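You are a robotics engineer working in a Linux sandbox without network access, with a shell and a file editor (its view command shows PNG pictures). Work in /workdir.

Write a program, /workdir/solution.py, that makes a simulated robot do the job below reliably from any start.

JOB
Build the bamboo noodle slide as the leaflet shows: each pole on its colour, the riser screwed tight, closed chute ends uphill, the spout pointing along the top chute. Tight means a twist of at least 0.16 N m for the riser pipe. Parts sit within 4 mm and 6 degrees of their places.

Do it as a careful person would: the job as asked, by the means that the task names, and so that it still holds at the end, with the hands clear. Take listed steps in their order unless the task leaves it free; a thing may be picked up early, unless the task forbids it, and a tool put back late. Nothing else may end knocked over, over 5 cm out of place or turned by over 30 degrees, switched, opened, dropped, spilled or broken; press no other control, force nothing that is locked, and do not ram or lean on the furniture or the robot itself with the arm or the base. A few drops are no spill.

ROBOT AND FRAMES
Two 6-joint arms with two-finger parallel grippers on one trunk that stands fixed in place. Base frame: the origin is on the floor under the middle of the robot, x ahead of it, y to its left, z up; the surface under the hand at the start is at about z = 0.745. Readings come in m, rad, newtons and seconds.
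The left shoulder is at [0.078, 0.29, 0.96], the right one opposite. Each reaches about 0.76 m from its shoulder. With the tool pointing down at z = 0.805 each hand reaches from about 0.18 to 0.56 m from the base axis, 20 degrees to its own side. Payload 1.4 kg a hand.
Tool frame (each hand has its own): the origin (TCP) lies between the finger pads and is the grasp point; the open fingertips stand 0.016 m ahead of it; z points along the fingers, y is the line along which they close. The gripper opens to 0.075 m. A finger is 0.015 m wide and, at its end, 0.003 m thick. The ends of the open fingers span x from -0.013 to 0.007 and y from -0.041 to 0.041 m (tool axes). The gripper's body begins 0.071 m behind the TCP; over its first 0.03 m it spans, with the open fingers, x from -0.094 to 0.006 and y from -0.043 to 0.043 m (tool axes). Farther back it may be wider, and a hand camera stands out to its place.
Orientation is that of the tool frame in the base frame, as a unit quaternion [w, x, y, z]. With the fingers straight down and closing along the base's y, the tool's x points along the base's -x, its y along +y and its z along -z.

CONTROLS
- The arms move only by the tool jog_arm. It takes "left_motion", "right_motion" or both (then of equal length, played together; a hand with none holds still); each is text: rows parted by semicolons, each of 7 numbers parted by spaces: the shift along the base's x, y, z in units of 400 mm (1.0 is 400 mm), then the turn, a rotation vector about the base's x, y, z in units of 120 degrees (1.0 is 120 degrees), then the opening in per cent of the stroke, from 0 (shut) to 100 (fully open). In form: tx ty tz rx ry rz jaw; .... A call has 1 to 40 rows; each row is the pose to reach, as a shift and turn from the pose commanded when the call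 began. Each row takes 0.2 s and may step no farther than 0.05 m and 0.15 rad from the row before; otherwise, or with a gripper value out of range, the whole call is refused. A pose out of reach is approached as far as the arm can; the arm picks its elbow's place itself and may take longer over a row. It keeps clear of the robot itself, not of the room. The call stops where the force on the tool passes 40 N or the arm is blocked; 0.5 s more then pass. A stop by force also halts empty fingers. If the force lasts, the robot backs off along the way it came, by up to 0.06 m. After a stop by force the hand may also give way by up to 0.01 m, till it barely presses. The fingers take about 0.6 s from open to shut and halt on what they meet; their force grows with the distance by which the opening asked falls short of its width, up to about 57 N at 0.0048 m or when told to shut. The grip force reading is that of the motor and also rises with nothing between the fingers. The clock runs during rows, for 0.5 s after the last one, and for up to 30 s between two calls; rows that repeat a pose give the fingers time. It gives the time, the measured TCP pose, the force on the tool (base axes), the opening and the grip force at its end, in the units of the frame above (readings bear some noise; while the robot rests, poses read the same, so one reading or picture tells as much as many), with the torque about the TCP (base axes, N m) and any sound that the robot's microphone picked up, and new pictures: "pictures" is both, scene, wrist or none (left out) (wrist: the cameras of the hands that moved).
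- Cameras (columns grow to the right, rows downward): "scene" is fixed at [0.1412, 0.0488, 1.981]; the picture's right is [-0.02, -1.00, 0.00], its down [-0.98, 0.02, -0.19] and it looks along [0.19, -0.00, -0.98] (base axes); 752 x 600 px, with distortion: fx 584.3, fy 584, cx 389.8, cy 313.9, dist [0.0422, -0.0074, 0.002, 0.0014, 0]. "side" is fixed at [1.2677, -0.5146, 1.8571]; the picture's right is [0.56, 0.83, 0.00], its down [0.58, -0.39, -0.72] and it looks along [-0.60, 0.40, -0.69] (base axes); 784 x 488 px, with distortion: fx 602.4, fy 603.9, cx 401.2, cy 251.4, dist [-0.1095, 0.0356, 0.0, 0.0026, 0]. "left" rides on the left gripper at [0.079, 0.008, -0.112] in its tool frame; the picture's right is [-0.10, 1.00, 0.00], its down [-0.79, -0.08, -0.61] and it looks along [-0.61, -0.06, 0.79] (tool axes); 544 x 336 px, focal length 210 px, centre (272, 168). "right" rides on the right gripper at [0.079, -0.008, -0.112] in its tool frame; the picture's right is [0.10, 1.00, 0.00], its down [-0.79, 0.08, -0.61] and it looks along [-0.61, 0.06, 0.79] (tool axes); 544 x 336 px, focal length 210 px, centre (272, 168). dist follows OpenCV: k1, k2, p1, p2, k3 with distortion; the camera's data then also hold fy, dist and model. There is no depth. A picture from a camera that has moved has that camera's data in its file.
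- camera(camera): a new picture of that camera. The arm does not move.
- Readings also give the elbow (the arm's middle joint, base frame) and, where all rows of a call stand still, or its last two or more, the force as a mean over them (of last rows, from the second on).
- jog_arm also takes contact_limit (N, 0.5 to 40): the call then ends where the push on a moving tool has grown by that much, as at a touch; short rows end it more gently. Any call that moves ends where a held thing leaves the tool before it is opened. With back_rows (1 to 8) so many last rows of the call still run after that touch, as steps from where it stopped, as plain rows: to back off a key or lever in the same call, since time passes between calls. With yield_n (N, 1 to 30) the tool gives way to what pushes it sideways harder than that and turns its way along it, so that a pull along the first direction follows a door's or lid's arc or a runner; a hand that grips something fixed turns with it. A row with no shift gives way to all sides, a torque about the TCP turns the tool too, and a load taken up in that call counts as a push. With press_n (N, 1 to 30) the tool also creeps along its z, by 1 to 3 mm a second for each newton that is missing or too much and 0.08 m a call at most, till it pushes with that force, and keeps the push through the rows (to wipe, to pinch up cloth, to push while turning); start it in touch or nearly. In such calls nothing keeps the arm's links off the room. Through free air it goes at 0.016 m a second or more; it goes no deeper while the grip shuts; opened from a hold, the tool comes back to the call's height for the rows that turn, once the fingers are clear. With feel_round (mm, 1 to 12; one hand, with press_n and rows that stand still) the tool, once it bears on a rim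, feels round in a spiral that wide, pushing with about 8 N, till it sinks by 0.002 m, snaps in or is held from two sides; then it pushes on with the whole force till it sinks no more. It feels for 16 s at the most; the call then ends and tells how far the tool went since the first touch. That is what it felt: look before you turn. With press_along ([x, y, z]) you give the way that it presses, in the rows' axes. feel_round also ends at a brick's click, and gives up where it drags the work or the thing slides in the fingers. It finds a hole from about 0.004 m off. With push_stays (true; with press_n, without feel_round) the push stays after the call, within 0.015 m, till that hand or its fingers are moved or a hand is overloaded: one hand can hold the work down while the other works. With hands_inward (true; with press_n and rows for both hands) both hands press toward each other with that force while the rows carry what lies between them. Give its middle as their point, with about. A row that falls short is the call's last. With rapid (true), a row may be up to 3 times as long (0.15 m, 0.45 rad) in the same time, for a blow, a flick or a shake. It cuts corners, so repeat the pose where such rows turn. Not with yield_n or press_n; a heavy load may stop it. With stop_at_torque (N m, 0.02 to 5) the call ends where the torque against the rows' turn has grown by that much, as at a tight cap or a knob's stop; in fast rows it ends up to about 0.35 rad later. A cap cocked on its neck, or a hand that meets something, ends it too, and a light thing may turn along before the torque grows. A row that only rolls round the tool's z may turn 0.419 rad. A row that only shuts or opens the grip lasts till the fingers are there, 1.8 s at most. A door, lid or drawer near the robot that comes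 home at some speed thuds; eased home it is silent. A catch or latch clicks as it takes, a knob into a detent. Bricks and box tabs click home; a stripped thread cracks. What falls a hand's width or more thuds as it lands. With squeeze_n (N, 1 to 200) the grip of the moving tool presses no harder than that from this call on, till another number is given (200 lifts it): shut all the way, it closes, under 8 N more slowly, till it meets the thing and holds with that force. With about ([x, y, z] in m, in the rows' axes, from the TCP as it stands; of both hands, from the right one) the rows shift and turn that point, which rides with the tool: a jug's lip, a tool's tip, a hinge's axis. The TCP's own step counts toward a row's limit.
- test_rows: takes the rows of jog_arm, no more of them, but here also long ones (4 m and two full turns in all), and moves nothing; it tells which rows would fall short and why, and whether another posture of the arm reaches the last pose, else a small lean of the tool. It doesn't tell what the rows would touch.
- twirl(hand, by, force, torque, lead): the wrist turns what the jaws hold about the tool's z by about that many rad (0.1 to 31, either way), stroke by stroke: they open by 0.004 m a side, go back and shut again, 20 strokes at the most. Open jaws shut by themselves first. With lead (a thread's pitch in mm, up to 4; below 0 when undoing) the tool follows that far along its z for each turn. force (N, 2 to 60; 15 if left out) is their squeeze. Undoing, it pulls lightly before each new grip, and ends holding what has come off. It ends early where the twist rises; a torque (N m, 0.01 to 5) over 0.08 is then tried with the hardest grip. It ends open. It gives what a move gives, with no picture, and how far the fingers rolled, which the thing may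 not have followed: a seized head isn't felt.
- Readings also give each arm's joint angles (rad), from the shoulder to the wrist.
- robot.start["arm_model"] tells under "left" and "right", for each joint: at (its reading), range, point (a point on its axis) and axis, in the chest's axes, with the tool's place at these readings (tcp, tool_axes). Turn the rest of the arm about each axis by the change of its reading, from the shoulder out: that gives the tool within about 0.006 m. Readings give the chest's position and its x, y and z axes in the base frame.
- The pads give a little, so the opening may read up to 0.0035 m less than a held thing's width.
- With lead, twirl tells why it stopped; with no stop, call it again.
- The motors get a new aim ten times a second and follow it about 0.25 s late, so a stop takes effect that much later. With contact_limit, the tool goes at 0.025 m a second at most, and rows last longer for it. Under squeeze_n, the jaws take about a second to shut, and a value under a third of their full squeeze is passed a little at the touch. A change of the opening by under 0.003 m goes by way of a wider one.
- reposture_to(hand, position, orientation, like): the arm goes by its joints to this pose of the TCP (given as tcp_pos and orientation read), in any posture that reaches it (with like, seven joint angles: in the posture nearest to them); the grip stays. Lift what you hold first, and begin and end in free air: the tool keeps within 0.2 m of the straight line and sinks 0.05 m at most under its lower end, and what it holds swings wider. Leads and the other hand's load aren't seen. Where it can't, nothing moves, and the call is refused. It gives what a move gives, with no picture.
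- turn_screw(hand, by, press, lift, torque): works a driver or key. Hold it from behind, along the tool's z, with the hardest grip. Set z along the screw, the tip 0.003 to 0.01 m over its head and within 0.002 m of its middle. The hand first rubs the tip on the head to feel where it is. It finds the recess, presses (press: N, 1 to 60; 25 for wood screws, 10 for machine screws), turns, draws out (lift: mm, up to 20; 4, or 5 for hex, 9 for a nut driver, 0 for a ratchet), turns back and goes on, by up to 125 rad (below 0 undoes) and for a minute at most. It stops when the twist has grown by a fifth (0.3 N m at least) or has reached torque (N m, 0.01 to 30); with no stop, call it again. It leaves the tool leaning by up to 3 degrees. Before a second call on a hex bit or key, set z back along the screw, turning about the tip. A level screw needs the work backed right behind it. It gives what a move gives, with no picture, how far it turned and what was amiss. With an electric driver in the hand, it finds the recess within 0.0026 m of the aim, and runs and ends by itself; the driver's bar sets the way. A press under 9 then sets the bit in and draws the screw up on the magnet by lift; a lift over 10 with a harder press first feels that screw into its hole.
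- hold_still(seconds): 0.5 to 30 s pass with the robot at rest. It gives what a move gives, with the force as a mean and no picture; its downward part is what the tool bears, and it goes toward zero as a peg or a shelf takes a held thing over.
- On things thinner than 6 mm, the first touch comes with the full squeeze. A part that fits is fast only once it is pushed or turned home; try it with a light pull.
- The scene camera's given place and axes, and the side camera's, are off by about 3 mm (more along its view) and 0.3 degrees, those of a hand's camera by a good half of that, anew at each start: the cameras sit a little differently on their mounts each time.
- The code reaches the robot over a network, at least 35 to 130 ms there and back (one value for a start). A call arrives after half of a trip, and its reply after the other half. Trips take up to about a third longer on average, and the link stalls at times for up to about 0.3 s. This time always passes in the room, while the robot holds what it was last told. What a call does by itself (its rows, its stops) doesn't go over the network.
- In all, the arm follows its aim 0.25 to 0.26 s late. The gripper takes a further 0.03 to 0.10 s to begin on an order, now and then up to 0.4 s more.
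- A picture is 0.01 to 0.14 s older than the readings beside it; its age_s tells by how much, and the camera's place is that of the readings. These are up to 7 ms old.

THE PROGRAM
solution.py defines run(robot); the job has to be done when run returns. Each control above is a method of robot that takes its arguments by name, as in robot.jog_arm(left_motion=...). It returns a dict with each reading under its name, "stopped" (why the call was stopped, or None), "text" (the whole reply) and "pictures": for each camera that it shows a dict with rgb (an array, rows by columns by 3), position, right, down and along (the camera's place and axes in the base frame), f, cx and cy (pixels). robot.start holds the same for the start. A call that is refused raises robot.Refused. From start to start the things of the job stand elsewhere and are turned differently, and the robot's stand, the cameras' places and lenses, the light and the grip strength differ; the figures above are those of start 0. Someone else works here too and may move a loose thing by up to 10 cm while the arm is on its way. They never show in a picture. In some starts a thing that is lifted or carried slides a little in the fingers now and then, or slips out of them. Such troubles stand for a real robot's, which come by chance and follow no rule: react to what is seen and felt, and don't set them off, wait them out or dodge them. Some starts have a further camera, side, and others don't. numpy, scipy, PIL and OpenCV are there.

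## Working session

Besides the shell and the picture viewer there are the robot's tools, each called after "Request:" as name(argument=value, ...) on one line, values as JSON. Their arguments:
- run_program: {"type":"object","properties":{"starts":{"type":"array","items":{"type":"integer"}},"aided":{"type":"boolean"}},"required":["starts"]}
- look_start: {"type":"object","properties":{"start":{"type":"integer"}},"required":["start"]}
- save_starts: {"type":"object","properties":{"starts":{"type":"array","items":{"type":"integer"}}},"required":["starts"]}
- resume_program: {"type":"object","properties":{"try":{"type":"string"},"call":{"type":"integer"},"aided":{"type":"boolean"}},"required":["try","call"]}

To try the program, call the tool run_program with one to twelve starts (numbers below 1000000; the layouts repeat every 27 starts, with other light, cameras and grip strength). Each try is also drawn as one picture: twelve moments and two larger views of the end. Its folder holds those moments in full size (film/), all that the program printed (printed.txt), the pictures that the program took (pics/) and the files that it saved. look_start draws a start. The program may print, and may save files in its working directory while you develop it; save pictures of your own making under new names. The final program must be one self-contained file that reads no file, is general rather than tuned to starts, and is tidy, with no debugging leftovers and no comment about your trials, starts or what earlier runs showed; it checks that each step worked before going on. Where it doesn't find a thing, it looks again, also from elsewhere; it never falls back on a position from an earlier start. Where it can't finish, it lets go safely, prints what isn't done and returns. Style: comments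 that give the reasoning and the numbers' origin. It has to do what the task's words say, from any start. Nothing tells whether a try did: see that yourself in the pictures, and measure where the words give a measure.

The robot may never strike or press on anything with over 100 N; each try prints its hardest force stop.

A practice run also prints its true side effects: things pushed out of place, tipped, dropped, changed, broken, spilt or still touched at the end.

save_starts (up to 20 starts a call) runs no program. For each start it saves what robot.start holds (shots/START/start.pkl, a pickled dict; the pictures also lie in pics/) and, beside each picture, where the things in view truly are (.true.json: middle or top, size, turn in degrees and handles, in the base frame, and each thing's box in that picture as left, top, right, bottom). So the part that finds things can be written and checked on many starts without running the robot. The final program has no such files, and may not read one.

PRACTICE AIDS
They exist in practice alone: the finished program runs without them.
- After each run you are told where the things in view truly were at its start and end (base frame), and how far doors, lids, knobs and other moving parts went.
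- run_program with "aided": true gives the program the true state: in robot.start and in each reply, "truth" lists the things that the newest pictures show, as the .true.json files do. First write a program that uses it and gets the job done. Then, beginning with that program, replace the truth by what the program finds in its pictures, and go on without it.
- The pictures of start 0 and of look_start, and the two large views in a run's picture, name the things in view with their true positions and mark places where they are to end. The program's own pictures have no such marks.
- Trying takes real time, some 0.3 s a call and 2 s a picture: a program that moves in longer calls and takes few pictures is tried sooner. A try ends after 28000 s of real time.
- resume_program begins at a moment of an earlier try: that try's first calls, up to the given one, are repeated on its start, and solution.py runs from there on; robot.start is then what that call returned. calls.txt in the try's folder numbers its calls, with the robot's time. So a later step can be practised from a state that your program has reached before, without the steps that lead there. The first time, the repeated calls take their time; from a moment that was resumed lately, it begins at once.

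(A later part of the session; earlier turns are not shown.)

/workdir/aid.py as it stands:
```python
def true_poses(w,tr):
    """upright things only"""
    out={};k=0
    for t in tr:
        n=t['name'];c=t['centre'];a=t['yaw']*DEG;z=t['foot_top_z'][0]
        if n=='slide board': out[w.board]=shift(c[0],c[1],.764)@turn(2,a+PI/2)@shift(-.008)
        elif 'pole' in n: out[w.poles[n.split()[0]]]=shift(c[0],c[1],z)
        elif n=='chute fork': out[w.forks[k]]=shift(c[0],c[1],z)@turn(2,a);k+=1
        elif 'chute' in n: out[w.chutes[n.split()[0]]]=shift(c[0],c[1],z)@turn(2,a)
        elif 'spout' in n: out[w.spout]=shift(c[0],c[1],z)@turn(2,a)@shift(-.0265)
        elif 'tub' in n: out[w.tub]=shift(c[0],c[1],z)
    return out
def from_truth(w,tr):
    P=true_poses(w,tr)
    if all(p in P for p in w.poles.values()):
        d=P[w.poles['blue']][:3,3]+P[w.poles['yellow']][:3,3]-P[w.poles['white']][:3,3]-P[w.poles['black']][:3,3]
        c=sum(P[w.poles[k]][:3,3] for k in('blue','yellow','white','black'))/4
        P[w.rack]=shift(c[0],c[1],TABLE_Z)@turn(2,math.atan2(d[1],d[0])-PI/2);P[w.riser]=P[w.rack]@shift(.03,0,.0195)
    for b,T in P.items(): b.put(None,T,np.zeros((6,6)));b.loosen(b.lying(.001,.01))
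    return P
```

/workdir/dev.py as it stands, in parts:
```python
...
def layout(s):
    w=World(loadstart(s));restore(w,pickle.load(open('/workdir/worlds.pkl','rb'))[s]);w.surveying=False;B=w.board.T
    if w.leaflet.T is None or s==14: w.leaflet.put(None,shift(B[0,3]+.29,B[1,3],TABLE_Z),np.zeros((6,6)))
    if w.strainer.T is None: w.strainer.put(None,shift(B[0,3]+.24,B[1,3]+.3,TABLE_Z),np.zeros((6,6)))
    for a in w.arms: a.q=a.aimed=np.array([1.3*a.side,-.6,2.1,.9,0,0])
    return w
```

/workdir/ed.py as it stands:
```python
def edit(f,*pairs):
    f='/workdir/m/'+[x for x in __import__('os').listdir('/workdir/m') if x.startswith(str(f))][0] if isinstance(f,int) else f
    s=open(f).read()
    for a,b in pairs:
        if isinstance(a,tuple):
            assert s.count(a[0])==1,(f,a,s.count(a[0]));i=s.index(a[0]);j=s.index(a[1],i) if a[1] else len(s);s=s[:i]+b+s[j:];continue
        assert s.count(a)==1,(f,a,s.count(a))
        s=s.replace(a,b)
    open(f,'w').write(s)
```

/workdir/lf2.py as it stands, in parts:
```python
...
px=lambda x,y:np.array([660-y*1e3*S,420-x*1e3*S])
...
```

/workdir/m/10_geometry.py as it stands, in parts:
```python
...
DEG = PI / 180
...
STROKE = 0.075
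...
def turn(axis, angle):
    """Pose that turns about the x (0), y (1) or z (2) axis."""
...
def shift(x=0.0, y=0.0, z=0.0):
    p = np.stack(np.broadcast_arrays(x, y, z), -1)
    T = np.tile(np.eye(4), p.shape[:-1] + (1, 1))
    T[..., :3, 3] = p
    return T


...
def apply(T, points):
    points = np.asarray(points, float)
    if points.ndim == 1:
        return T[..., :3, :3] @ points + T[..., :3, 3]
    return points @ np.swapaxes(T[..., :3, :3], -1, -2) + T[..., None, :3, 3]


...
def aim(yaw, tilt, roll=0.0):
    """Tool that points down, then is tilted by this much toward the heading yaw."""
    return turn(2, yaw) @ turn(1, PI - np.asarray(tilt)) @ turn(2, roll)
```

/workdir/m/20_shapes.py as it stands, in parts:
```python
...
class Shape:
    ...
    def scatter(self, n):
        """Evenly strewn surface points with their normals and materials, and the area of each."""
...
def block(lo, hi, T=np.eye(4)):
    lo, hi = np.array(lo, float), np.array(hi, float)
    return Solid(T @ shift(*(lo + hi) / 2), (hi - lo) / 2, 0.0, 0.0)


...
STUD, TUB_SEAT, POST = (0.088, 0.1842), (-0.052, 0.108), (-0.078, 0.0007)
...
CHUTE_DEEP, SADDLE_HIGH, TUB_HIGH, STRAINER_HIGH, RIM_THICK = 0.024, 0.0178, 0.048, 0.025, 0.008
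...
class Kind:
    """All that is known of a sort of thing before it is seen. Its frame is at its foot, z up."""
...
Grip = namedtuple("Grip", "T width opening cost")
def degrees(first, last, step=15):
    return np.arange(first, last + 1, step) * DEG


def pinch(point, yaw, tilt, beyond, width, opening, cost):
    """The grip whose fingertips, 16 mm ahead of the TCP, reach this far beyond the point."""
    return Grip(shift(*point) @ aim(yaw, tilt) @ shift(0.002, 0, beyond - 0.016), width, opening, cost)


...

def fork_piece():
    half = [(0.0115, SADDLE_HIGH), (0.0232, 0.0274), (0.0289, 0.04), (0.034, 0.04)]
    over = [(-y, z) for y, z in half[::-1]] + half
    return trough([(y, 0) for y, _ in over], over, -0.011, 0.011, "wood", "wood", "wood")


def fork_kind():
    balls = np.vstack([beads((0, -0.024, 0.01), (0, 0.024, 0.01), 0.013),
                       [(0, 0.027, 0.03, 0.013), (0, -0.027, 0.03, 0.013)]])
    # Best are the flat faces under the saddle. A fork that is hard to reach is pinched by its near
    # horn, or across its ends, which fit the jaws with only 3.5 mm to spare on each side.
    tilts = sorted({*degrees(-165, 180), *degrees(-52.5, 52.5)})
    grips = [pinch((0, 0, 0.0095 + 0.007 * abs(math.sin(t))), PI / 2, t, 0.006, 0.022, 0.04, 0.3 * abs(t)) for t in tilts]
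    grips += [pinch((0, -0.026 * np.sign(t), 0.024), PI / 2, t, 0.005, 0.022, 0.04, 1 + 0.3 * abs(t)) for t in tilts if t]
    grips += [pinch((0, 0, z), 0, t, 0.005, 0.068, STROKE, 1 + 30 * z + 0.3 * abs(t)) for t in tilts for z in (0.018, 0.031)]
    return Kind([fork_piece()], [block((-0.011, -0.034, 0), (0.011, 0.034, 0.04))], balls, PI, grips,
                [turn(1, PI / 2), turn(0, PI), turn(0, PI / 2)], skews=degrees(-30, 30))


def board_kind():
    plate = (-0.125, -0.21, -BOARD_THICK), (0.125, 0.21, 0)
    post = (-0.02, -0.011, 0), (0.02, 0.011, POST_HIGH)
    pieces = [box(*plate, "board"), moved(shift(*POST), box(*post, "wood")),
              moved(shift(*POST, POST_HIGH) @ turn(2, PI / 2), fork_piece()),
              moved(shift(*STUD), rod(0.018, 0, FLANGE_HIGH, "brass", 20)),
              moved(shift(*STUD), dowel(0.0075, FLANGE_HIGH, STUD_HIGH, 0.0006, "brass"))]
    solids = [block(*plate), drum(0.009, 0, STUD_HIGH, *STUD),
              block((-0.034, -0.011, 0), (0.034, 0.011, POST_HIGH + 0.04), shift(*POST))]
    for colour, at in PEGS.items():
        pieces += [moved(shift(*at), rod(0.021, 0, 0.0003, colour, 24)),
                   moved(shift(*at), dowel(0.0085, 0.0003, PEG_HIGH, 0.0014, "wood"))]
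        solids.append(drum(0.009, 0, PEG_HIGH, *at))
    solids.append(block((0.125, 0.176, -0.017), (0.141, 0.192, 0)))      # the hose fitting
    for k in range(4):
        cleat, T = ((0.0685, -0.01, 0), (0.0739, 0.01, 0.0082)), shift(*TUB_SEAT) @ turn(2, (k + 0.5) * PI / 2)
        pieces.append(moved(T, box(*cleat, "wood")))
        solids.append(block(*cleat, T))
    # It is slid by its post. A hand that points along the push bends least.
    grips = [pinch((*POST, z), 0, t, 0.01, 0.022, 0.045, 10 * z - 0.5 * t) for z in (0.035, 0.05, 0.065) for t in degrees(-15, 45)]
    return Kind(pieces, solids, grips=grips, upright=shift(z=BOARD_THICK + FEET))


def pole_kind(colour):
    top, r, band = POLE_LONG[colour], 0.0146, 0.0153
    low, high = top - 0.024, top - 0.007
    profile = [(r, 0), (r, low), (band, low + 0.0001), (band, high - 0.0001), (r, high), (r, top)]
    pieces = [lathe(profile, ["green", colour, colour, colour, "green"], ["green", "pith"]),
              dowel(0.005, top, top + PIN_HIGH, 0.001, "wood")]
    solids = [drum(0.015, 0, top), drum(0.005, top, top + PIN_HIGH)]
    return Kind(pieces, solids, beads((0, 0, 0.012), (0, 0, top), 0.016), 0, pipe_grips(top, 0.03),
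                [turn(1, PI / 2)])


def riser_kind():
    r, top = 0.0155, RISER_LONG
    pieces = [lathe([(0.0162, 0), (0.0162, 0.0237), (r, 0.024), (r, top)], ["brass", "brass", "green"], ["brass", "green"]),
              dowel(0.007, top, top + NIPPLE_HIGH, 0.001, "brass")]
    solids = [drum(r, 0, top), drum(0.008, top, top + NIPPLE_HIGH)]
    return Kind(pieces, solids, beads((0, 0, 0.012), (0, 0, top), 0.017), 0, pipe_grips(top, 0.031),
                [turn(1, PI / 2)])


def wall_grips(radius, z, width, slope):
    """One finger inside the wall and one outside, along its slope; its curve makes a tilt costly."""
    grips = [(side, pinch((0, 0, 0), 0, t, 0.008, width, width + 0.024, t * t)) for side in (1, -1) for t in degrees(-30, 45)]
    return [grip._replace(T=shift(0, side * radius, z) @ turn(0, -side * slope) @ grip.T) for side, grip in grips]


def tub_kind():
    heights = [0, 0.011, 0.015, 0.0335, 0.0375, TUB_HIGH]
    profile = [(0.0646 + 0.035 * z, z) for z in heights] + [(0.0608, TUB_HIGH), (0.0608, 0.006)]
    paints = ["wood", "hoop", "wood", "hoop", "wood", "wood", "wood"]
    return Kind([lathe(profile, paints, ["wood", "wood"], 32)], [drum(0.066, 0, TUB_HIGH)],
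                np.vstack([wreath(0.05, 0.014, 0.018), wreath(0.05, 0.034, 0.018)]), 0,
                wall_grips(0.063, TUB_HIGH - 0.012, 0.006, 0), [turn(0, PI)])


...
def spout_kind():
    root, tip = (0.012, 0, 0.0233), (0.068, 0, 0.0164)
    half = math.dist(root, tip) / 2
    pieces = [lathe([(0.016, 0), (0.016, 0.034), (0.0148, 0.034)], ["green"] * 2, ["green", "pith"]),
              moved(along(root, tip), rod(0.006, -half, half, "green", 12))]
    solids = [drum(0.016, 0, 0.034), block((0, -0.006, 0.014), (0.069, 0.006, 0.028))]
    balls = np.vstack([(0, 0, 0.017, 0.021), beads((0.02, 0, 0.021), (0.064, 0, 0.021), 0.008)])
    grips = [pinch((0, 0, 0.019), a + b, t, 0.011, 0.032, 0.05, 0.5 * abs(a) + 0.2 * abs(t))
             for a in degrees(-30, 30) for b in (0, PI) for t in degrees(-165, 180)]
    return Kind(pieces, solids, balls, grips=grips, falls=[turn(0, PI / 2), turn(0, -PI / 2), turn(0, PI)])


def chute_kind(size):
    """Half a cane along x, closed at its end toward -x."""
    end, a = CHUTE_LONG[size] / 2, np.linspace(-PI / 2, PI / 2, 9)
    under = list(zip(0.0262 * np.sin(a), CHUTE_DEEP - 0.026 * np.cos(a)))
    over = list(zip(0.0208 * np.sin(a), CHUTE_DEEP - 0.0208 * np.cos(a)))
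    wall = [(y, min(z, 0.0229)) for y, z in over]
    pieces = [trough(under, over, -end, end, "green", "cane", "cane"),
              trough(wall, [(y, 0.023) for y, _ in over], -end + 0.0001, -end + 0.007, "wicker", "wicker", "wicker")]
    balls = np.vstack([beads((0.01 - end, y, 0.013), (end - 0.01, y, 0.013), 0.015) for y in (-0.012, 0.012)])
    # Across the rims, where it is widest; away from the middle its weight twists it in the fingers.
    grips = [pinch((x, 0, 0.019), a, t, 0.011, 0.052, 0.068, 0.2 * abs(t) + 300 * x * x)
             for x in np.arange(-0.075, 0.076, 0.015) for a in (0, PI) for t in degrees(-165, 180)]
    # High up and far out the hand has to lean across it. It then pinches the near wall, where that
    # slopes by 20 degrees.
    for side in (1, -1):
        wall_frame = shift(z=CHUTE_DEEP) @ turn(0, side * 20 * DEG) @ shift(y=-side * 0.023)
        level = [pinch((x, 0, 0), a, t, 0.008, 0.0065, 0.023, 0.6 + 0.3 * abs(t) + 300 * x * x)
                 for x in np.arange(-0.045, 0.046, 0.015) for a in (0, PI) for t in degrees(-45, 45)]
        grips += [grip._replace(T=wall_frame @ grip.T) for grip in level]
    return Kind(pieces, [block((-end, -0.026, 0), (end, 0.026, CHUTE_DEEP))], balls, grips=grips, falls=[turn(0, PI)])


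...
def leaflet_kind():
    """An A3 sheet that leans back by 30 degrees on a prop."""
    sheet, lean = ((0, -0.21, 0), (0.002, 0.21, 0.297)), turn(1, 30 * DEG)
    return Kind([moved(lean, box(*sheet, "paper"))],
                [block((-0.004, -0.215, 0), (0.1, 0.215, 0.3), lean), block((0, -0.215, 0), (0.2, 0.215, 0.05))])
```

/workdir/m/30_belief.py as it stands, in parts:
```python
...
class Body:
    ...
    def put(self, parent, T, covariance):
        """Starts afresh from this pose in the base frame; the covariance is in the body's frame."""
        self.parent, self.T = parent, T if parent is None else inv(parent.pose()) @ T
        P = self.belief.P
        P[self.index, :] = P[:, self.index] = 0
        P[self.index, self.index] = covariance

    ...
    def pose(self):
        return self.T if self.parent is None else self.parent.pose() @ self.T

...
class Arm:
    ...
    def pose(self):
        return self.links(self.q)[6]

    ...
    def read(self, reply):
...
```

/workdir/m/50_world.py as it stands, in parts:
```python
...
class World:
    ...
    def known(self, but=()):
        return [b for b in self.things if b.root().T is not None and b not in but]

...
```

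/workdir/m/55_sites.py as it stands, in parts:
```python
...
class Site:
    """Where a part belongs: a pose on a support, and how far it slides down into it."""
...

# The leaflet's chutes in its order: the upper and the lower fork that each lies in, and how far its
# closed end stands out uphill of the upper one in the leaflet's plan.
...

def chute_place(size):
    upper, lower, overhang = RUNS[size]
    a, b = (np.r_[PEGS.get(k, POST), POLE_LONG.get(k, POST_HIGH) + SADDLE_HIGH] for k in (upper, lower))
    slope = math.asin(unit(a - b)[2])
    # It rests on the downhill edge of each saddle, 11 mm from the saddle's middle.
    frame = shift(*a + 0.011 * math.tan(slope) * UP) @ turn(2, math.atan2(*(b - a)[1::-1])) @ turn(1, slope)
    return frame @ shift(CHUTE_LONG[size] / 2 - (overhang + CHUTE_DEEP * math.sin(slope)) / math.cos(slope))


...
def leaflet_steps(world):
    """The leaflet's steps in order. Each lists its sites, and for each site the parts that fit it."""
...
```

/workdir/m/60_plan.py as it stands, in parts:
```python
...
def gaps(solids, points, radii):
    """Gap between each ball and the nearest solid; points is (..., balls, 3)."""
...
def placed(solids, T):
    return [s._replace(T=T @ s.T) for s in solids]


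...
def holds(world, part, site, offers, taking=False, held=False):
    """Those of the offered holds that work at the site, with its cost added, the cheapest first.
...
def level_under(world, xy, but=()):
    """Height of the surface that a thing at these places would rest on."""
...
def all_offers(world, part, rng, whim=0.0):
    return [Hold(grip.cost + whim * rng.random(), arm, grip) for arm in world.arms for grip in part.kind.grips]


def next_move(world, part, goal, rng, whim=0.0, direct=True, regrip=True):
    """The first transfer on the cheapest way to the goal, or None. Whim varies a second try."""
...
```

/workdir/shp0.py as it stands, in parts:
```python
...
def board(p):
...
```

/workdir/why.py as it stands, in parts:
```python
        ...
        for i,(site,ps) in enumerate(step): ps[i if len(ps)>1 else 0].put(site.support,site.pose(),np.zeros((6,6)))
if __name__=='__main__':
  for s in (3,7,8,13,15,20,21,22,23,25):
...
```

View /workdir/v/m.png

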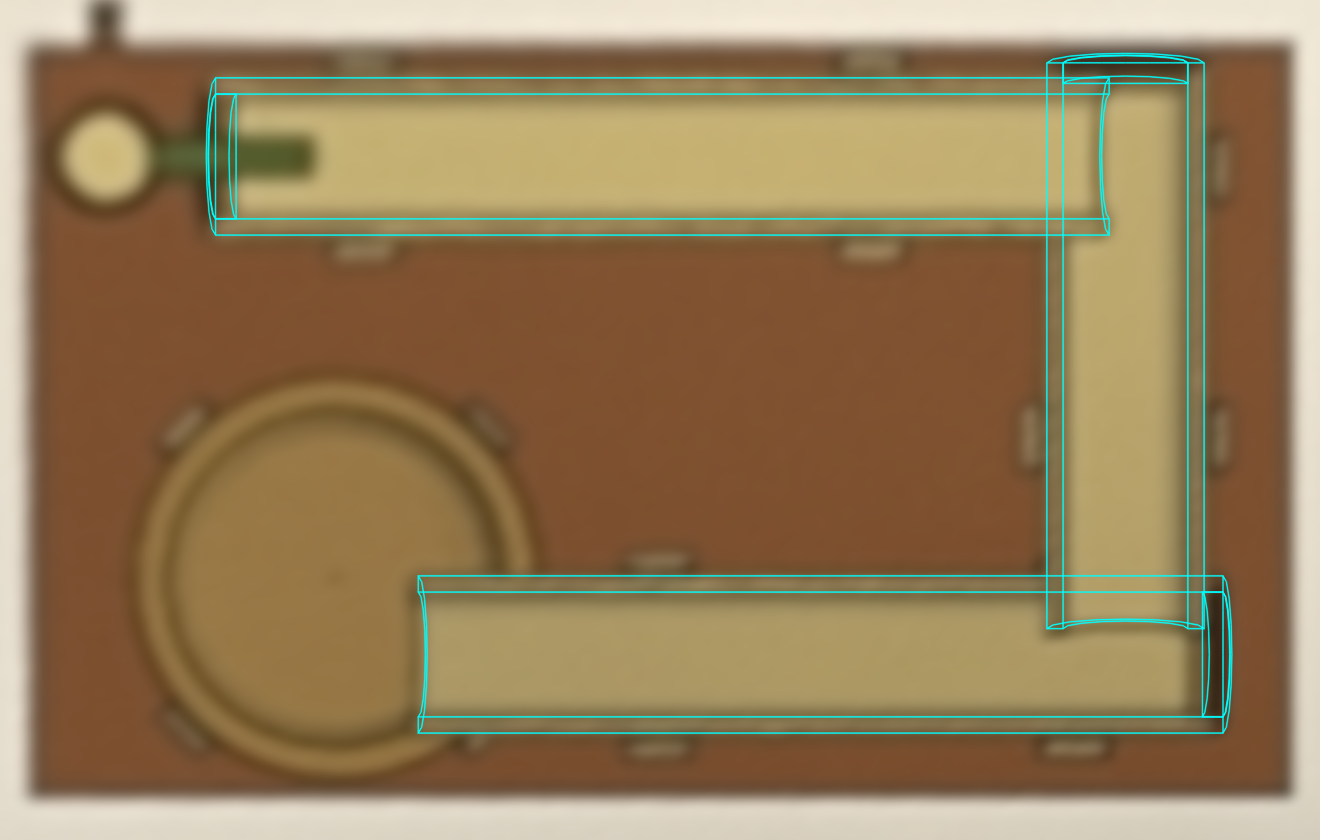

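```bash
cd /workdir && cat >> lf2.py <<'E'
print('-----')
from scipy.optimize import least_squares
from scipy.special import ndtr
def edge(x,y,axis,w=.004,half=.009):
    t=np.arange(-half,half,.0002);v=0
    for o in np.linspace(-w,w,9): v=v+np.stack([map_coordinates(R[...,c],px(*((x+t,y+o+0*t) if axis==0 else (x+o+0*t,y+t)))[::-1],order=1) for c in range(3)],1)/9
    t=t*1e3
    def res(p):
        t0,s,wd=p;a,b=ndtr((t-t0+wd/2)/s),ndtr((t-t0-wd/2)/s);M=np.c_[1-a,b];ink=(a-b)[:,None]*35
        return (M@np.linalg.lstsq(M,v-ink,rcond=None)[0]+ink-v).ravel()
    r=min((least_squares(res,[t0,2,1.5]) for t0 in(-3,0,3)),key=lambda r:r.cost);return '%.1f (s %.1f w %.1f rms %.1f)'%((x,y)[axis]*1e3+r.x[0],*r.x[1:],r.fun.std())
print('board',edge(-.06,.21,1),edge(-.1,-.21,1),edge(.125,.02,0),edge(-.125,-.07,0))
print('open long',edge(.088,-.146,1),'short',edge(-.0686,-.155,0),'medium',edge(-.072,.082,1))
for nm,x,y,ax in (('yellow',.0565,.0983,1),('black',.0565,-.0706,1),('white',-.0054,-.1235,0),('white',-.0054,-.1865,0),('blue',.0842,-.1865,0),('red',-.1095,-.1385,1),('post',-.1095,.0007,1)):
    print(nm,[edge(x+d*(ax==0),y+d*(ax==1),ax,.0005,.007) for d in(-.011,.011)])
print('strainer',edge(-.052,.175,1,.002,.006),edge(-.04,.042,1,.002,.006))
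import matplotlib
E
python3 lf2.py 2>&1 | sed -n '/-----/,$p' | head -14
```

```text
-----
board 209.7 (s 2.8 w 1.6 rms 0.9) -209.8 (s 2.1 w 1.5 rms 1.0) 125.1 (s 2.7 w 1.0 rms 1.5) -124.9 (s 1.9 w 1.4 rms 1.5)
open long -145.6 (s 2.2 w 2.0 rms 2.5) short -68.7 (s 1.9 w 1.7 rms 2.3) medium 80.9 (s 2.4 w 1.7 rms 1.8)
yellow ['89.3 (s 1.7 w 0.4 rms 1.4)', '108.1 (s 1.9 w 0.4 rms 1.2)']
black ['-80.3 (s 1.9 w 1.0 rms 1.8)', '-60.7 (s 2.0 w 0.7 rms 1.1)']
white ['-15.8 (s 1.9 w 1.2 rms 1.7)', '4.6 (s 1.7 w 0.5 rms 0.9)']
white ['-15.8 (s 2.2 w 1.7 rms 1.9)', '4.4 (s 2.2 w 1.7 rms 2.1)']
blue ['74.1 (s 2.6 w 1.7 rms 1.6)', '94.4 (s 2.3 w 1.6 rms 1.9)']
red ['-148.8 (s 2.1 w 2.0 rms 2.4)', '-127.8 (s 1.8 w 1.3 rms 2.3)']
post ['-9.3 (s 2.2 w 1.3 rms 1.4)', '10.5 (s 2.5 w 1.5 rms 1.3)']
strainer 173.0 (s 1.5 w 0.0 rms 1.4) 44.6 (s 1.3 w 0.1 rms 2.3)
Traceback (most recent call last):
  File "/workdir/lf2.py", line 50, in <module>
    import matplotlib
```

View /workdir/v/lf_final.png

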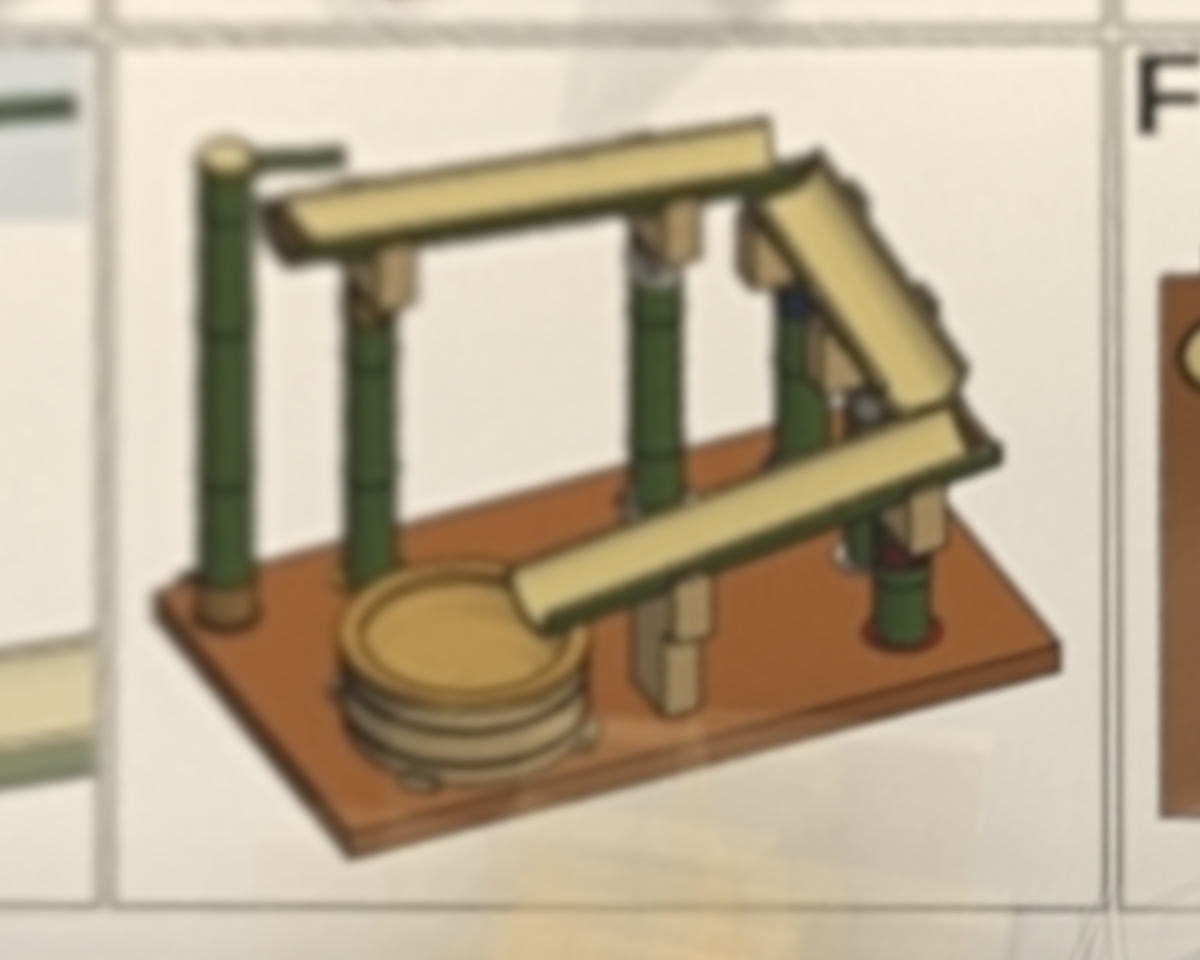

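```bash
cd /workdir && cat > e1.py <<'E'
exec(open('ed.py').read())
edit(55,(("# The leaflet's chutes in its order","def chute_place"),'''# The leaflet's chutes in its order: the upper and the lower fork that each lies in, and how far the foot
# of its closed end stands out uphill of the upper one, as measured in the leaflet's plan.
RUNS = {"medium": ("red", "post", 0.0487), "short": ("blue", "white", 0.0358), "long": ("yellow", "black", 0.0539)}


'''),
("(overhang + CHUTE_DEEP * math.sin(slope)) / math.cos(slope))","overhang / math.cos(slope))"))
E
python3 e1.py; python3 lf2.py 2>&1 | grep -E "open floor|closed bottom" | cut -c1-50; for d in runs/019_start*/ runs/018_start*/; do grep -hE "FINAL (tub|strainer|spout)" $d/log.txt | sed 's/.*FINAL//' | tr '\n' ' '; echo; done
```

```text
medium closed bottom -187.2 dark [-185.5] edges [(
medium open floor 81.5 dark [82.6] edges [(78.1, -
short closed bottom 120.0 dark [119.0] edges [(108
short open floor -69.1 dark [-68.7] edges [(-71.8,
long closed bottom 152.2 dark [] edges []
long open floor -146.1 dark [-145.8] edges [(-149.
 tub [ 1.4 -0.9  0.5] [-0.1 -0.5 -0. ]  strainer [ 1.4 -1.  -0.9] [-0.   0.5  0. ]  spout [-1.8 -0.5  1. ] [0.6 3.9 0. ] 
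 tub [ 0.2 -0.6  0.6] [ 0.3  0.1 -0. ]  strainer [ 2.4  1.5 -0.9] [-0.2 -0.4 -0. ]  spout [-0.9  0.8 -0.7] [-0.4  0.3 -2.1] 
 tub [0.5 0.3 0.5] [ 0.3  0.6 -0. ]  strainer [ 1.7 -1.3 -1. ] [-0.3 -0.6 -0. ]  spout [ 0.5  0.7 -0.4] [0.2 1.2 0.3] 

 tub [-0.5 -0.1  0.6] [ 0.3 -0.1  0. ]  strainer [-1.2  1.6 -1. ] [-0.1  0.2  0. ]  spout [0.3 0.6 0.2] [ 0.9  0.6 -0.2] 
 tub [0.1 1.5 0.6] [ 0.2 -0.   0. ]  strainer [-1.  -1.  -1.1] [-0.2  0.   0. ]  spout [-0.1  0.5 -0.5] [ 1.5  0.3 -0.5] 
 tub [-0.2 -0.8  0.5] [ 0.4  0.2 -0. ]  strainer [ 0.7  0.1 -0.7] [-0.3 -0.1 -0. ]  spout [-0.2  1.2  0.3] [ 0.9  1.2 -1.1] 
 tub [0.8 0.7 0.4] [-0.   0.1  0. ]  strainer [-0.3 -0.5 -0.6] [ 0.1  0.1 -0. ]  spout [ 0.2  1.2 -0.2] [ 0.6  0.8 -0.1] 
 tub [0.3 1.6 0.5] [ 0.1 -0.1  0. ]  strainer [-0.2 -0.7 -0.7] [-0.1  0.3  0. ]  spout [-0.2  0.9 -0.4] [ 0.9  1.7 -0.4] 
 tub [1.5 0.5 0.5] [ 0.5  0.1 -0. ]  strainer [ 0.3 -0.1 -0.8] [-0.3 -0.1 -0. ]  spout [-0.9  0.8  0.6] [0.2 2.5 0.5] 
 tub [-0.6  0.6  0.7] [-0.2  0.4  0. ]  strainer [ 1.  -0.7 -0.9] [-0.1 -0.2 -0. ]  spout [0.1 0.5 0.4] [ 0.8 -0.1  0.2] 
 tub [-0.2  1.6  0.3] [-0.1 -0.1 -0. ]  strainer [ 0.6  0.7 -0.9] [ 0.   0.1 -0. ] 
```

```bash
cd /workdir && grep -n -B6 -A8 "left the" runs/019_start18/log.txt | cut -c1-220 | head -30; cat ov.py; grep -c . runs/019_start18/log.txt
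```

```text
46-[177 358s] PLAN yellow pole right direct 0.05 [-0.0035  0.      0.1847] [ 0.7071  0.     -0.7071] 0.03
47-[179 364s] pregrasp yellow pole [112.388 130.   ] [-0.0013 -0.0005 -0.     -0.0016 -0.0009  0.0001]
48-[183 368s] at [-0.     -0.0006 -0.      0.0043 -0.0028  0.0024] [-2.2 -0.9 -0.2]
49-[184 370s] shut 0.0288 0.03 [-1.42 -0.48 -0.08]
50-[186 372s] load yellow pole [ 0.0002 -0.0001 -0.0002 -0.0031  0.0003  0.0031] [ 87.5374 152.    ] 0.0288
51-[186 372s] then direct -0.00
52:   [187] jog_arm {} stopped in row 7 (right hand): the held thing left the tool; the commanded pose is now the measured one STOP: stopped in row 7 (right hand): the held thing left the tool; the commanded pose is now 
53:[188 376s] TROUBLE the yellow pole has left the fingers
54-[190 376s] relocate yellow pole [ 0.4912 -0.0658  0.9244] [ 0.5572 -0.172   0.7601]
55-[196 390s] examine fork [ 7.4204 53.    ]
56-[196 390s] refit fork 7.4204 53.0 (0.5358, 0.5014, 0.8596) [ 0.0084 -0.0019  0.0011  0.0282  0.0117  0.2331]
57-[196 390s] inspect ['fork 17/74']
58-[196 390s] MARK cycle
59-[196 390s] PLAN black pole right direct 0.09 [-0.0032  0.      0.1653] [ 0.5    0.    -0.866] 0.03
60-[198 395s] pregrasp black pole [76.9805 96.    ] [-0.0003  0.0001  0.     -0.0002  0.0004  0.    ]
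61-[202 399s] at [-0.0006 -0.      0.0002  0.0026 -0.0043  0.0028] [-1.9 -0.2 -0.8]
"""python3 ov.py run cols scale call... : overlays after the looks (call numbers, or a-b ranges; suffix :cam filter)"""
exec(open('dev.py').read())
run,cols,sc=sys.argv[1],int(sys.argv[2]),float(sys.argv[3]);L=[e for e in trace(run) if e[0]=='look'];ims=[]
for a in sys.argv[4:]:
    a,_,cam=a.partition(':');a,_,b=a.partition('-');b=b or a
    for e in L:
        if int(a)<=e[1]<=int(b) and (not cam or e[2] in cam.replace('w','left right')):
            w=world_of(run,e[4]);v=view_of(w,run,e);im=overlay(w,v,sc,'%d %s'%e[1:3])
            if e[2] in('left','right'): im=im[::-1,::-1].copy();cv2.putText(im,'%d %s'%e[1:3],(4,14),0,.5,(0,255,255),1)
            ims.append(im)
sheet(ims,cols)
176
```

```bash
cd /workdir && python3 ov.py 019_start18 1 2 190:scene && python3 -c "
import cv2
i=cv2.imread('v/m.png');cv2.imwrite('v/m.png',cv2.resize(i[330:850,520:1300],None,fx=1.2,fy=1.2))"
```

```text
Traceback (most recent call last):
  File "/workdir/ov.py", line 11, in <module>
    sheet(ims,cols)
    ~~~~~^^^^^^^^^^
  File "<string>", line 11, in sheet
ValueError: max() iterable argument is empty
```

View /workdir/v/m.png

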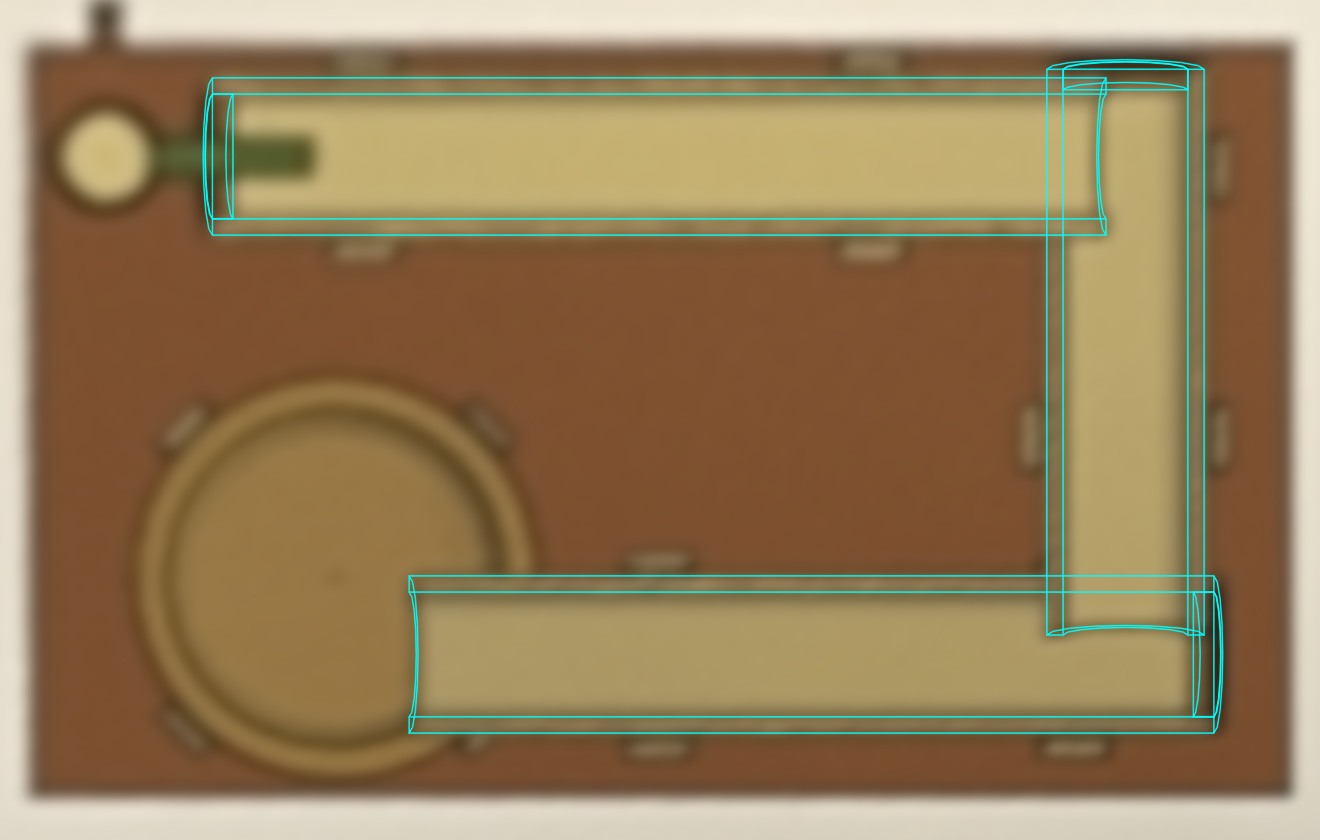

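```bash
cd /workdir && python3 ov.py 019_start18 2 2 191-196 && python3 -c "
import cv2
i=cv2.imread('v/m.png');print(i.shape);cv2.imwrite('v/m.png',cv2.resize(i,None,fx=.5,fy=.5,interpolation=cv2.INTER_AREA))"
```

```text
(2400, 3136, 3)
```

View /workdir/v/m.png

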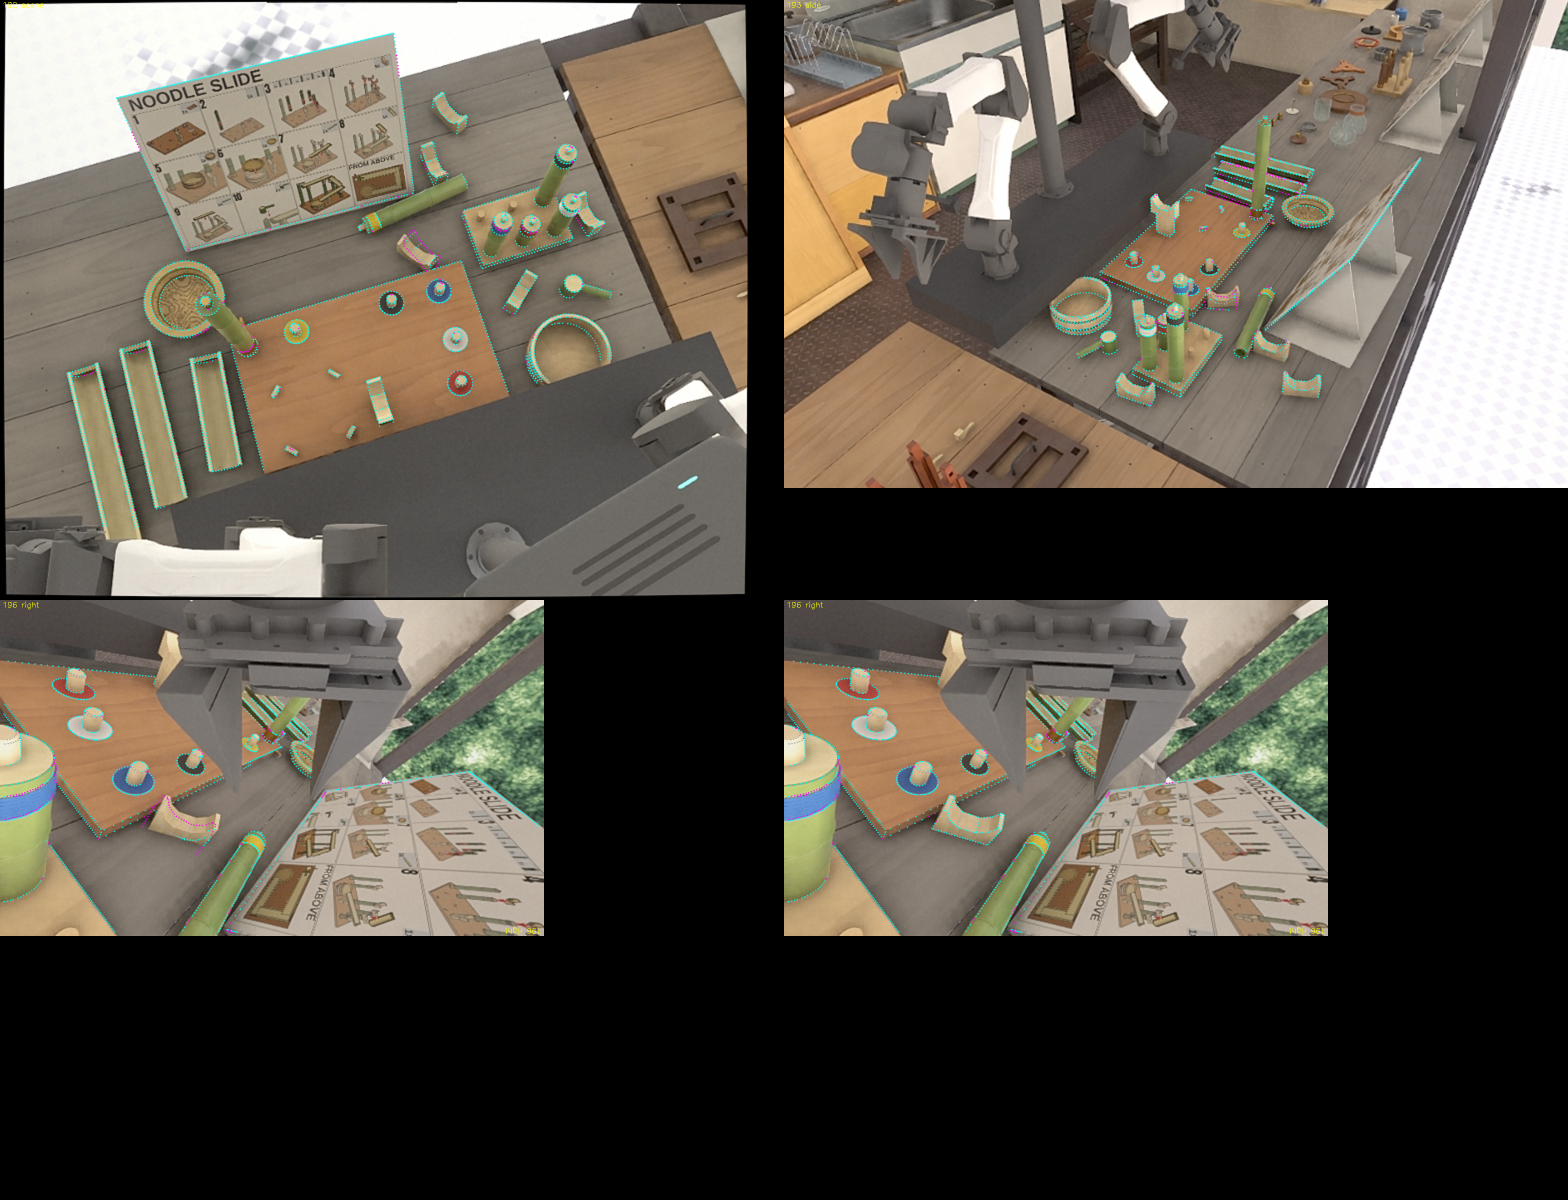

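```bash
cd /workdir && cat > e1.py <<'E'
exec(open('ed.py').read())
edit(20,
(("def pinch(point","def fork_piece"),'''def pinch(at, yaw, tilt, beyond, width, opening, cost):
    """The grip whose fingertips, 16 mm ahead of the TCP, reach this far beyond the origin of "at"."""
    return Grip(at @ aim(yaw, tilt) @ shift(0.002, 0, beyond - 0.016), width, opening, cost)


def pipe_grips(top, width, pin):
    """Across the pipe, at some depth under its top; the hand can only come from above near the top."""
    grips = [pinch(shift(z=top - d), 0, t, 0.013, width, 0.05, abs(t - 0.7) * 0.3 + 2 * d)
             for d in np.arange(0.012, top - 0.035, 0.025) for t in degrees(-15, 135) if d < 0.02 or t > 0.7]
    # A fallen pipe needs fingertips that keep off the bench. If it has rolled against something, only
    # its pin may be free; the flat fronts of the fingers then face the cane, or else they lean away.
    grips += [pinch(shift(z=z), 0, side * t, 0.007, width, width + 0.012, 0.8 + 2 * abs(z - 0.6 * top))
              for z in np.arange(top - 0.012, 0.008, -0.015) for t in degrees(45, 120) for side in (1, -1)]
    return grips + [pinch(shift(z=top + (0.011 if t > 0 else 0.008)), 0, t, 0.005, pin, pin + 0.008, 2.5)
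                    for t in (*degrees(45, 90), *degrees(-45, -30))]


'''),
("pinch((0, 0, 0.0095 + 0.007 * abs(math.sin(t))),","pinch(shift(z=0.0095 + 0.007 * abs(math.sin(t))),"),
("pinch((0, -0.026 * np.sign(t), 0.024),","pinch(shift(0, -0.026 * np.sign(t), 0.024),"),
("    grips += [pinch((0, 0, z), 0, t, 0.005, 0.068, STROKE, 1 + 30 * z + 0.3 * abs(t)) for t in tilts for z in (0.018, 0.031)]\n",
"""    grips += [pinch(shift(z=z), 0, t, 0.005, 0.068, STROKE, 1 + 30 * z + 0.3 * abs(t)) for t in tilts for z in (0.018, 0.031)]
    # One that has fallen flat in a narrow place is first fetched out with one finger in its saddle.
    saddle = shift(0.006, 0, SADDLE_HIGH / 2) @ turn(1, PI / 2) @ turn(2, PI / 2)
    grips += [pinch(saddle @ turn(0, lean), yaw, t, 0.005, SADDLE_HIGH, 0.028, 1.5)
              for yaw in (0, PI) for t in degrees(-15, 30) for lean in (0,)]
"""),
("pinch((*POST, z), 0,","pinch(shift(*POST, z), 0,"),
("pipe_grips(top, 0.03),","pipe_grips(top, 0.03, 0.01),"),("pipe_grips(top, 0.031),","pipe_grips(top, 0.031, 0.014),"),
(("    grips = [(side, pinch((0, 0, 0)","\n\ndef tub_kind"),'''    return [pinch(shift(0, side * radius, z) @ turn(0, -side * slope), 0, t, 0.008, width, width + 0.024, t * t)
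            for side in (1, -1) for t in degrees(-30, 45)]
'''),
("pinch((0, 0, 0.019), a + b,","pinch(shift(z=0.019), a + b,"),
("    return Kind(pieces, solids, balls, grips=grips, falls=[turn(0, PI / 2), turn(0, -PI / 2), turn(0, PI)])",
'''    # A fallen one lies on its side and on its nozzle's tip, rolled by 8.5 degrees. It is taken by the nozzle.
    nozzle = shift(0.038, 0, 0.0201) @ turn(1, 7 * DEG)
    grips += [pinch(nozzle @ turn(0, roll), yaw, -t * math.cos(yaw), 0.005, 0.012, 0.021, 1.2 + 0.2 * t)
              for roll in degrees(-165, 180) for yaw in (0, PI) for t in degrees(0, 45)]
    falls = [turn(1, 8.5 * DEG) @ turn(0, side * PI / 2) for side in (1, -1)] + [turn(0, PI)]
    return Kind(pieces, solids, balls, grips=grips, falls=falls)'''),
("pinch((x, 0, 0.019), a, t,","pinch(shift(x, 0, 0.019), a, t,"),
(("        wall_frame = shift(z=CHUTE_DEEP)","    return Kind(pieces, [block((-end"),'''        near = shift(z=CHUTE_DEEP) @ turn(0, side * 20 * DEG) @ shift(y=-side * 0.023)
        grips += [pinch(near @ shift(x), a, t, 0.008, 0.0065, 0.023, 0.6 + 0.3 * abs(t) + 300 * x * x)
                  for x in np.arange(-0.045, 0.046, 0.015) for a in (0, PI) for t in degrees(-45, 45)]
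'''),
("block((0, -0.215, 0), (0.2, 0.215, 0.05))","block((0.03, -0.215, 0), (0.2, 0.215, 0.05))"),
)
edit(20,('''pinch(saddle @ turn(0, lean), yaw, t, 0.005, SADDLE_HIGH, 0.028, 1.5)
              for yaw in (0, PI) for t in degrees(-15, 30) for lean in (0,)]''','''pinch(saddle, yaw, t, 0.005, SADDLE_HIGH, 0.028, 1.5) for yaw in (0, PI) for t in degrees(-15, 30)]'''))
E
python3 e1.py
cat > mc.py <<'E'
"""python3 mc.py kind n seed : random fallen poses, does the planner get the part home?"""
exec(open('dev.py').read())
what,N,seed=sys.argv[1],int(sys.argv[2]),int(sys.argv[3]);only=sys.argv[4:]
def case(i):
    rng=np.random.default_rng([seed,i]);s=int(rng.integers(27));w=layout(s);steps=w.steps=leaflet_steps(w)
    if w.board.T[0,3]<.31: w.board.T=shift(.31-w.board.T[0,3])@w.board.T
    k={'riser':0,'pole':1,'fork':2,'spout':8}[what];j=int(rng.integers(len(steps[k])))
    for step in steps[:k]+[steps[k][:j]]:
        for n,(site,parts) in enumerate(step): p=parts[n%len(parts)];p.parent,p.T,p.site=site.support,site.local,site
    site,parts=steps[k][j];p=parts[j%len(parts)];a,b=p.pose()[:2,3],site.pose()[:2,3];kind=p.kind
    if what=='spout' and rng.random()<.5: a=b+[-.05,.2]
    plates=(w.board,w.rack);solids=[q for o in w.known([p]) for q in placed(o.kind.solids,o.pose())]
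    def at(xy,R):
        T=shift(*xy)@R;P=apply(T,kind.shape.points[::3]);lev=level_under(w,apply(T,kind.shape.middle)[None,:2])[0];T=shift(z=lev+.0003)@T
        P=apply(T,pts);return T if gaps(solids,P,0.).min()>-1e-4 and P[:,0].min()>.15 and np.abs(xy[1])<.65 else None
    pts=kind.shape.scatter(400)[0]
    while True:
        r=1 if what in('pole','riser') else rng.choice([1,2,3],p=[.8,.1,.1] if what=='fork' else [.45,.45,.1]);rest=kind.rests[r]
        yaw=rng.uniform(-PI,PI);R=turn(2,yaw)@shift(*-apply(rest,kind.shape.middle)[:2])@rest
        xy=a+rng.random()*(b-a)+rng.normal(size=2)*.04
        if at(xy,R) is not None: break
    if what in('pole','riser'):
        for _ in range(int(rng.uniform(0,150))):
            if _==0: sg=rng.choice([-1,1])
            for dy in (0,.02,-.02):
                R2=turn(2,dy)@R;x2=xy+sg*.001*np.array([-R[1,2],R[0,2]])
                if at(x2,R2) is not None: xy,R=x2,R2;break
            else: break
    p.put(None,at(xy,R),np.zeros((6,6)));return s,w,p,site,rng
if __name__=='__main__' and N:
  res=[]
  for i in map(int,only) if only else range(N):
    s,w,p,site,rng=case(i);t=time.time();T0=p.pose();log=[]
    for n in range(5):
        m=next_move(w,p,site,rng)
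        if m is None: log.append('NONE(%d)'%len(holds(w,p,Site(None,p.pose(),0.),all_offers(w,p,rng),taking=True)));break
        h=m.hold.before
        if h.slide.any(): p.T=shift(*h.slide)@p.T;log.append('slide');continue
        log.append('%s%.0f'%(h.arm.name[0],h.grip.width*1e3))
        if m.site is site: log.append('ok');break
        p.put(None,m.site.pose(),np.zeros((6,6)))
    res.append(log[-1]=='ok')
    if not res[-1] or only or N<=12: print(i,'lay',s,p.name,apply(T0,p.kind.shape.middle).round(3),T0[:3,2].round(1),' '.join(log),'%.0fs'%(time.time()-t),flush=True)
  print(what,sum(res),'of',len(res))
E
export OMP_NUM_THREADS=1; (timeout 500 python3 mc.py pole 12 0 > v/a.txt 2>&1 &) ; timeout 500 python3 mc.py fork 12 0; cat v/a.txt
```

```text
0 lay 22 fork [ 0.42  -0.271  0.756] [-1.  -0.3  0. ] r18 r68 ok 7s
1 lay 14 fork [0.212 0.084 0.775] [-0.3  0.9  0. ] l18 r68 r22 ok 13s
2 lay 26 fork [ 0.462 -0.086  0.775] [0.8 0.6 0. ] NONE(0) 0s
3 lay 13 fork [ 0.362 -0.209  0.756] [0.2 1.  0. ] r18 r68 r68 r22 ok 35s
4 lay 12 fork [ 0.22  -0.104  0.775] [-0.7 -0.7  0. ] r18 l68 l22 ok 13s
5 lay 18 fork [ 0.311 -0.208  0.756] [0.7 0.8 0. ] r68 ok 0s
6 lay 12 fork [ 0.516 -0.176  0.776] [0.1 1.  0. ] r68 r68 ok 11s
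7 lay 21 fork [ 0.553 -0.225  0.756] [1.  0.2 0. ] r68 r68 ok 7s
8 lay 8 fork [ 0.346 -0.278  0.756] [-0.6 -0.8  0. ] r18 r68 r68 ok 28s
9 lay 6 fork [ 0.474 -0.144  0.756] [ 0.7 -0.7  0. ] r18 r68 ok 11s
10 lay 7 fork [ 0.534 -0.195  0.756] [-1.  0.  0.] r18 l68 ok 8s
11 lay 3 fork [ 0.604 -0.133  0.756] [-0.9 -0.3  0. ] r68 r68 ok 10s
fork 11 of 12
0 lay 22 white pole [ 0.357 -0.202  0.78 ] [-0.5  0.9  0. ] r30 ok 0s
1 lay 14 red pole [ 0.234 -0.052  0.78 ] [0.9 0.4 0. ] r30 r30 ok 19s
2 lay 26 yellow pole [0.431 0.064 0.78 ] [ 1.  -0.1  0. ] r30 ok 0s
3 lay 13 red pole [ 0.395 -0.091  0.78 ] [0.6 0.8 0. ] r30 r30 r30 ok 29s
4 lay 12 red pole [ 0.306 -0.085  0.78 ] [ 0.9 -0.4  0. ] r10 r30 ok 1s
5 lay 18 black pole [0.351 0.023 0.78 ] [-0.9  0.5  0. ] l30 l30 ok 68s
6 lay 12 blue pole [ 0.441 -0.053  0.78 ] [-0.2 -1.   0. ] r30 ok 0s
7 lay 21 yellow pole [0.471 0.012 0.78 ] [-0.2  1.   0. ] r10 ok 0s
```

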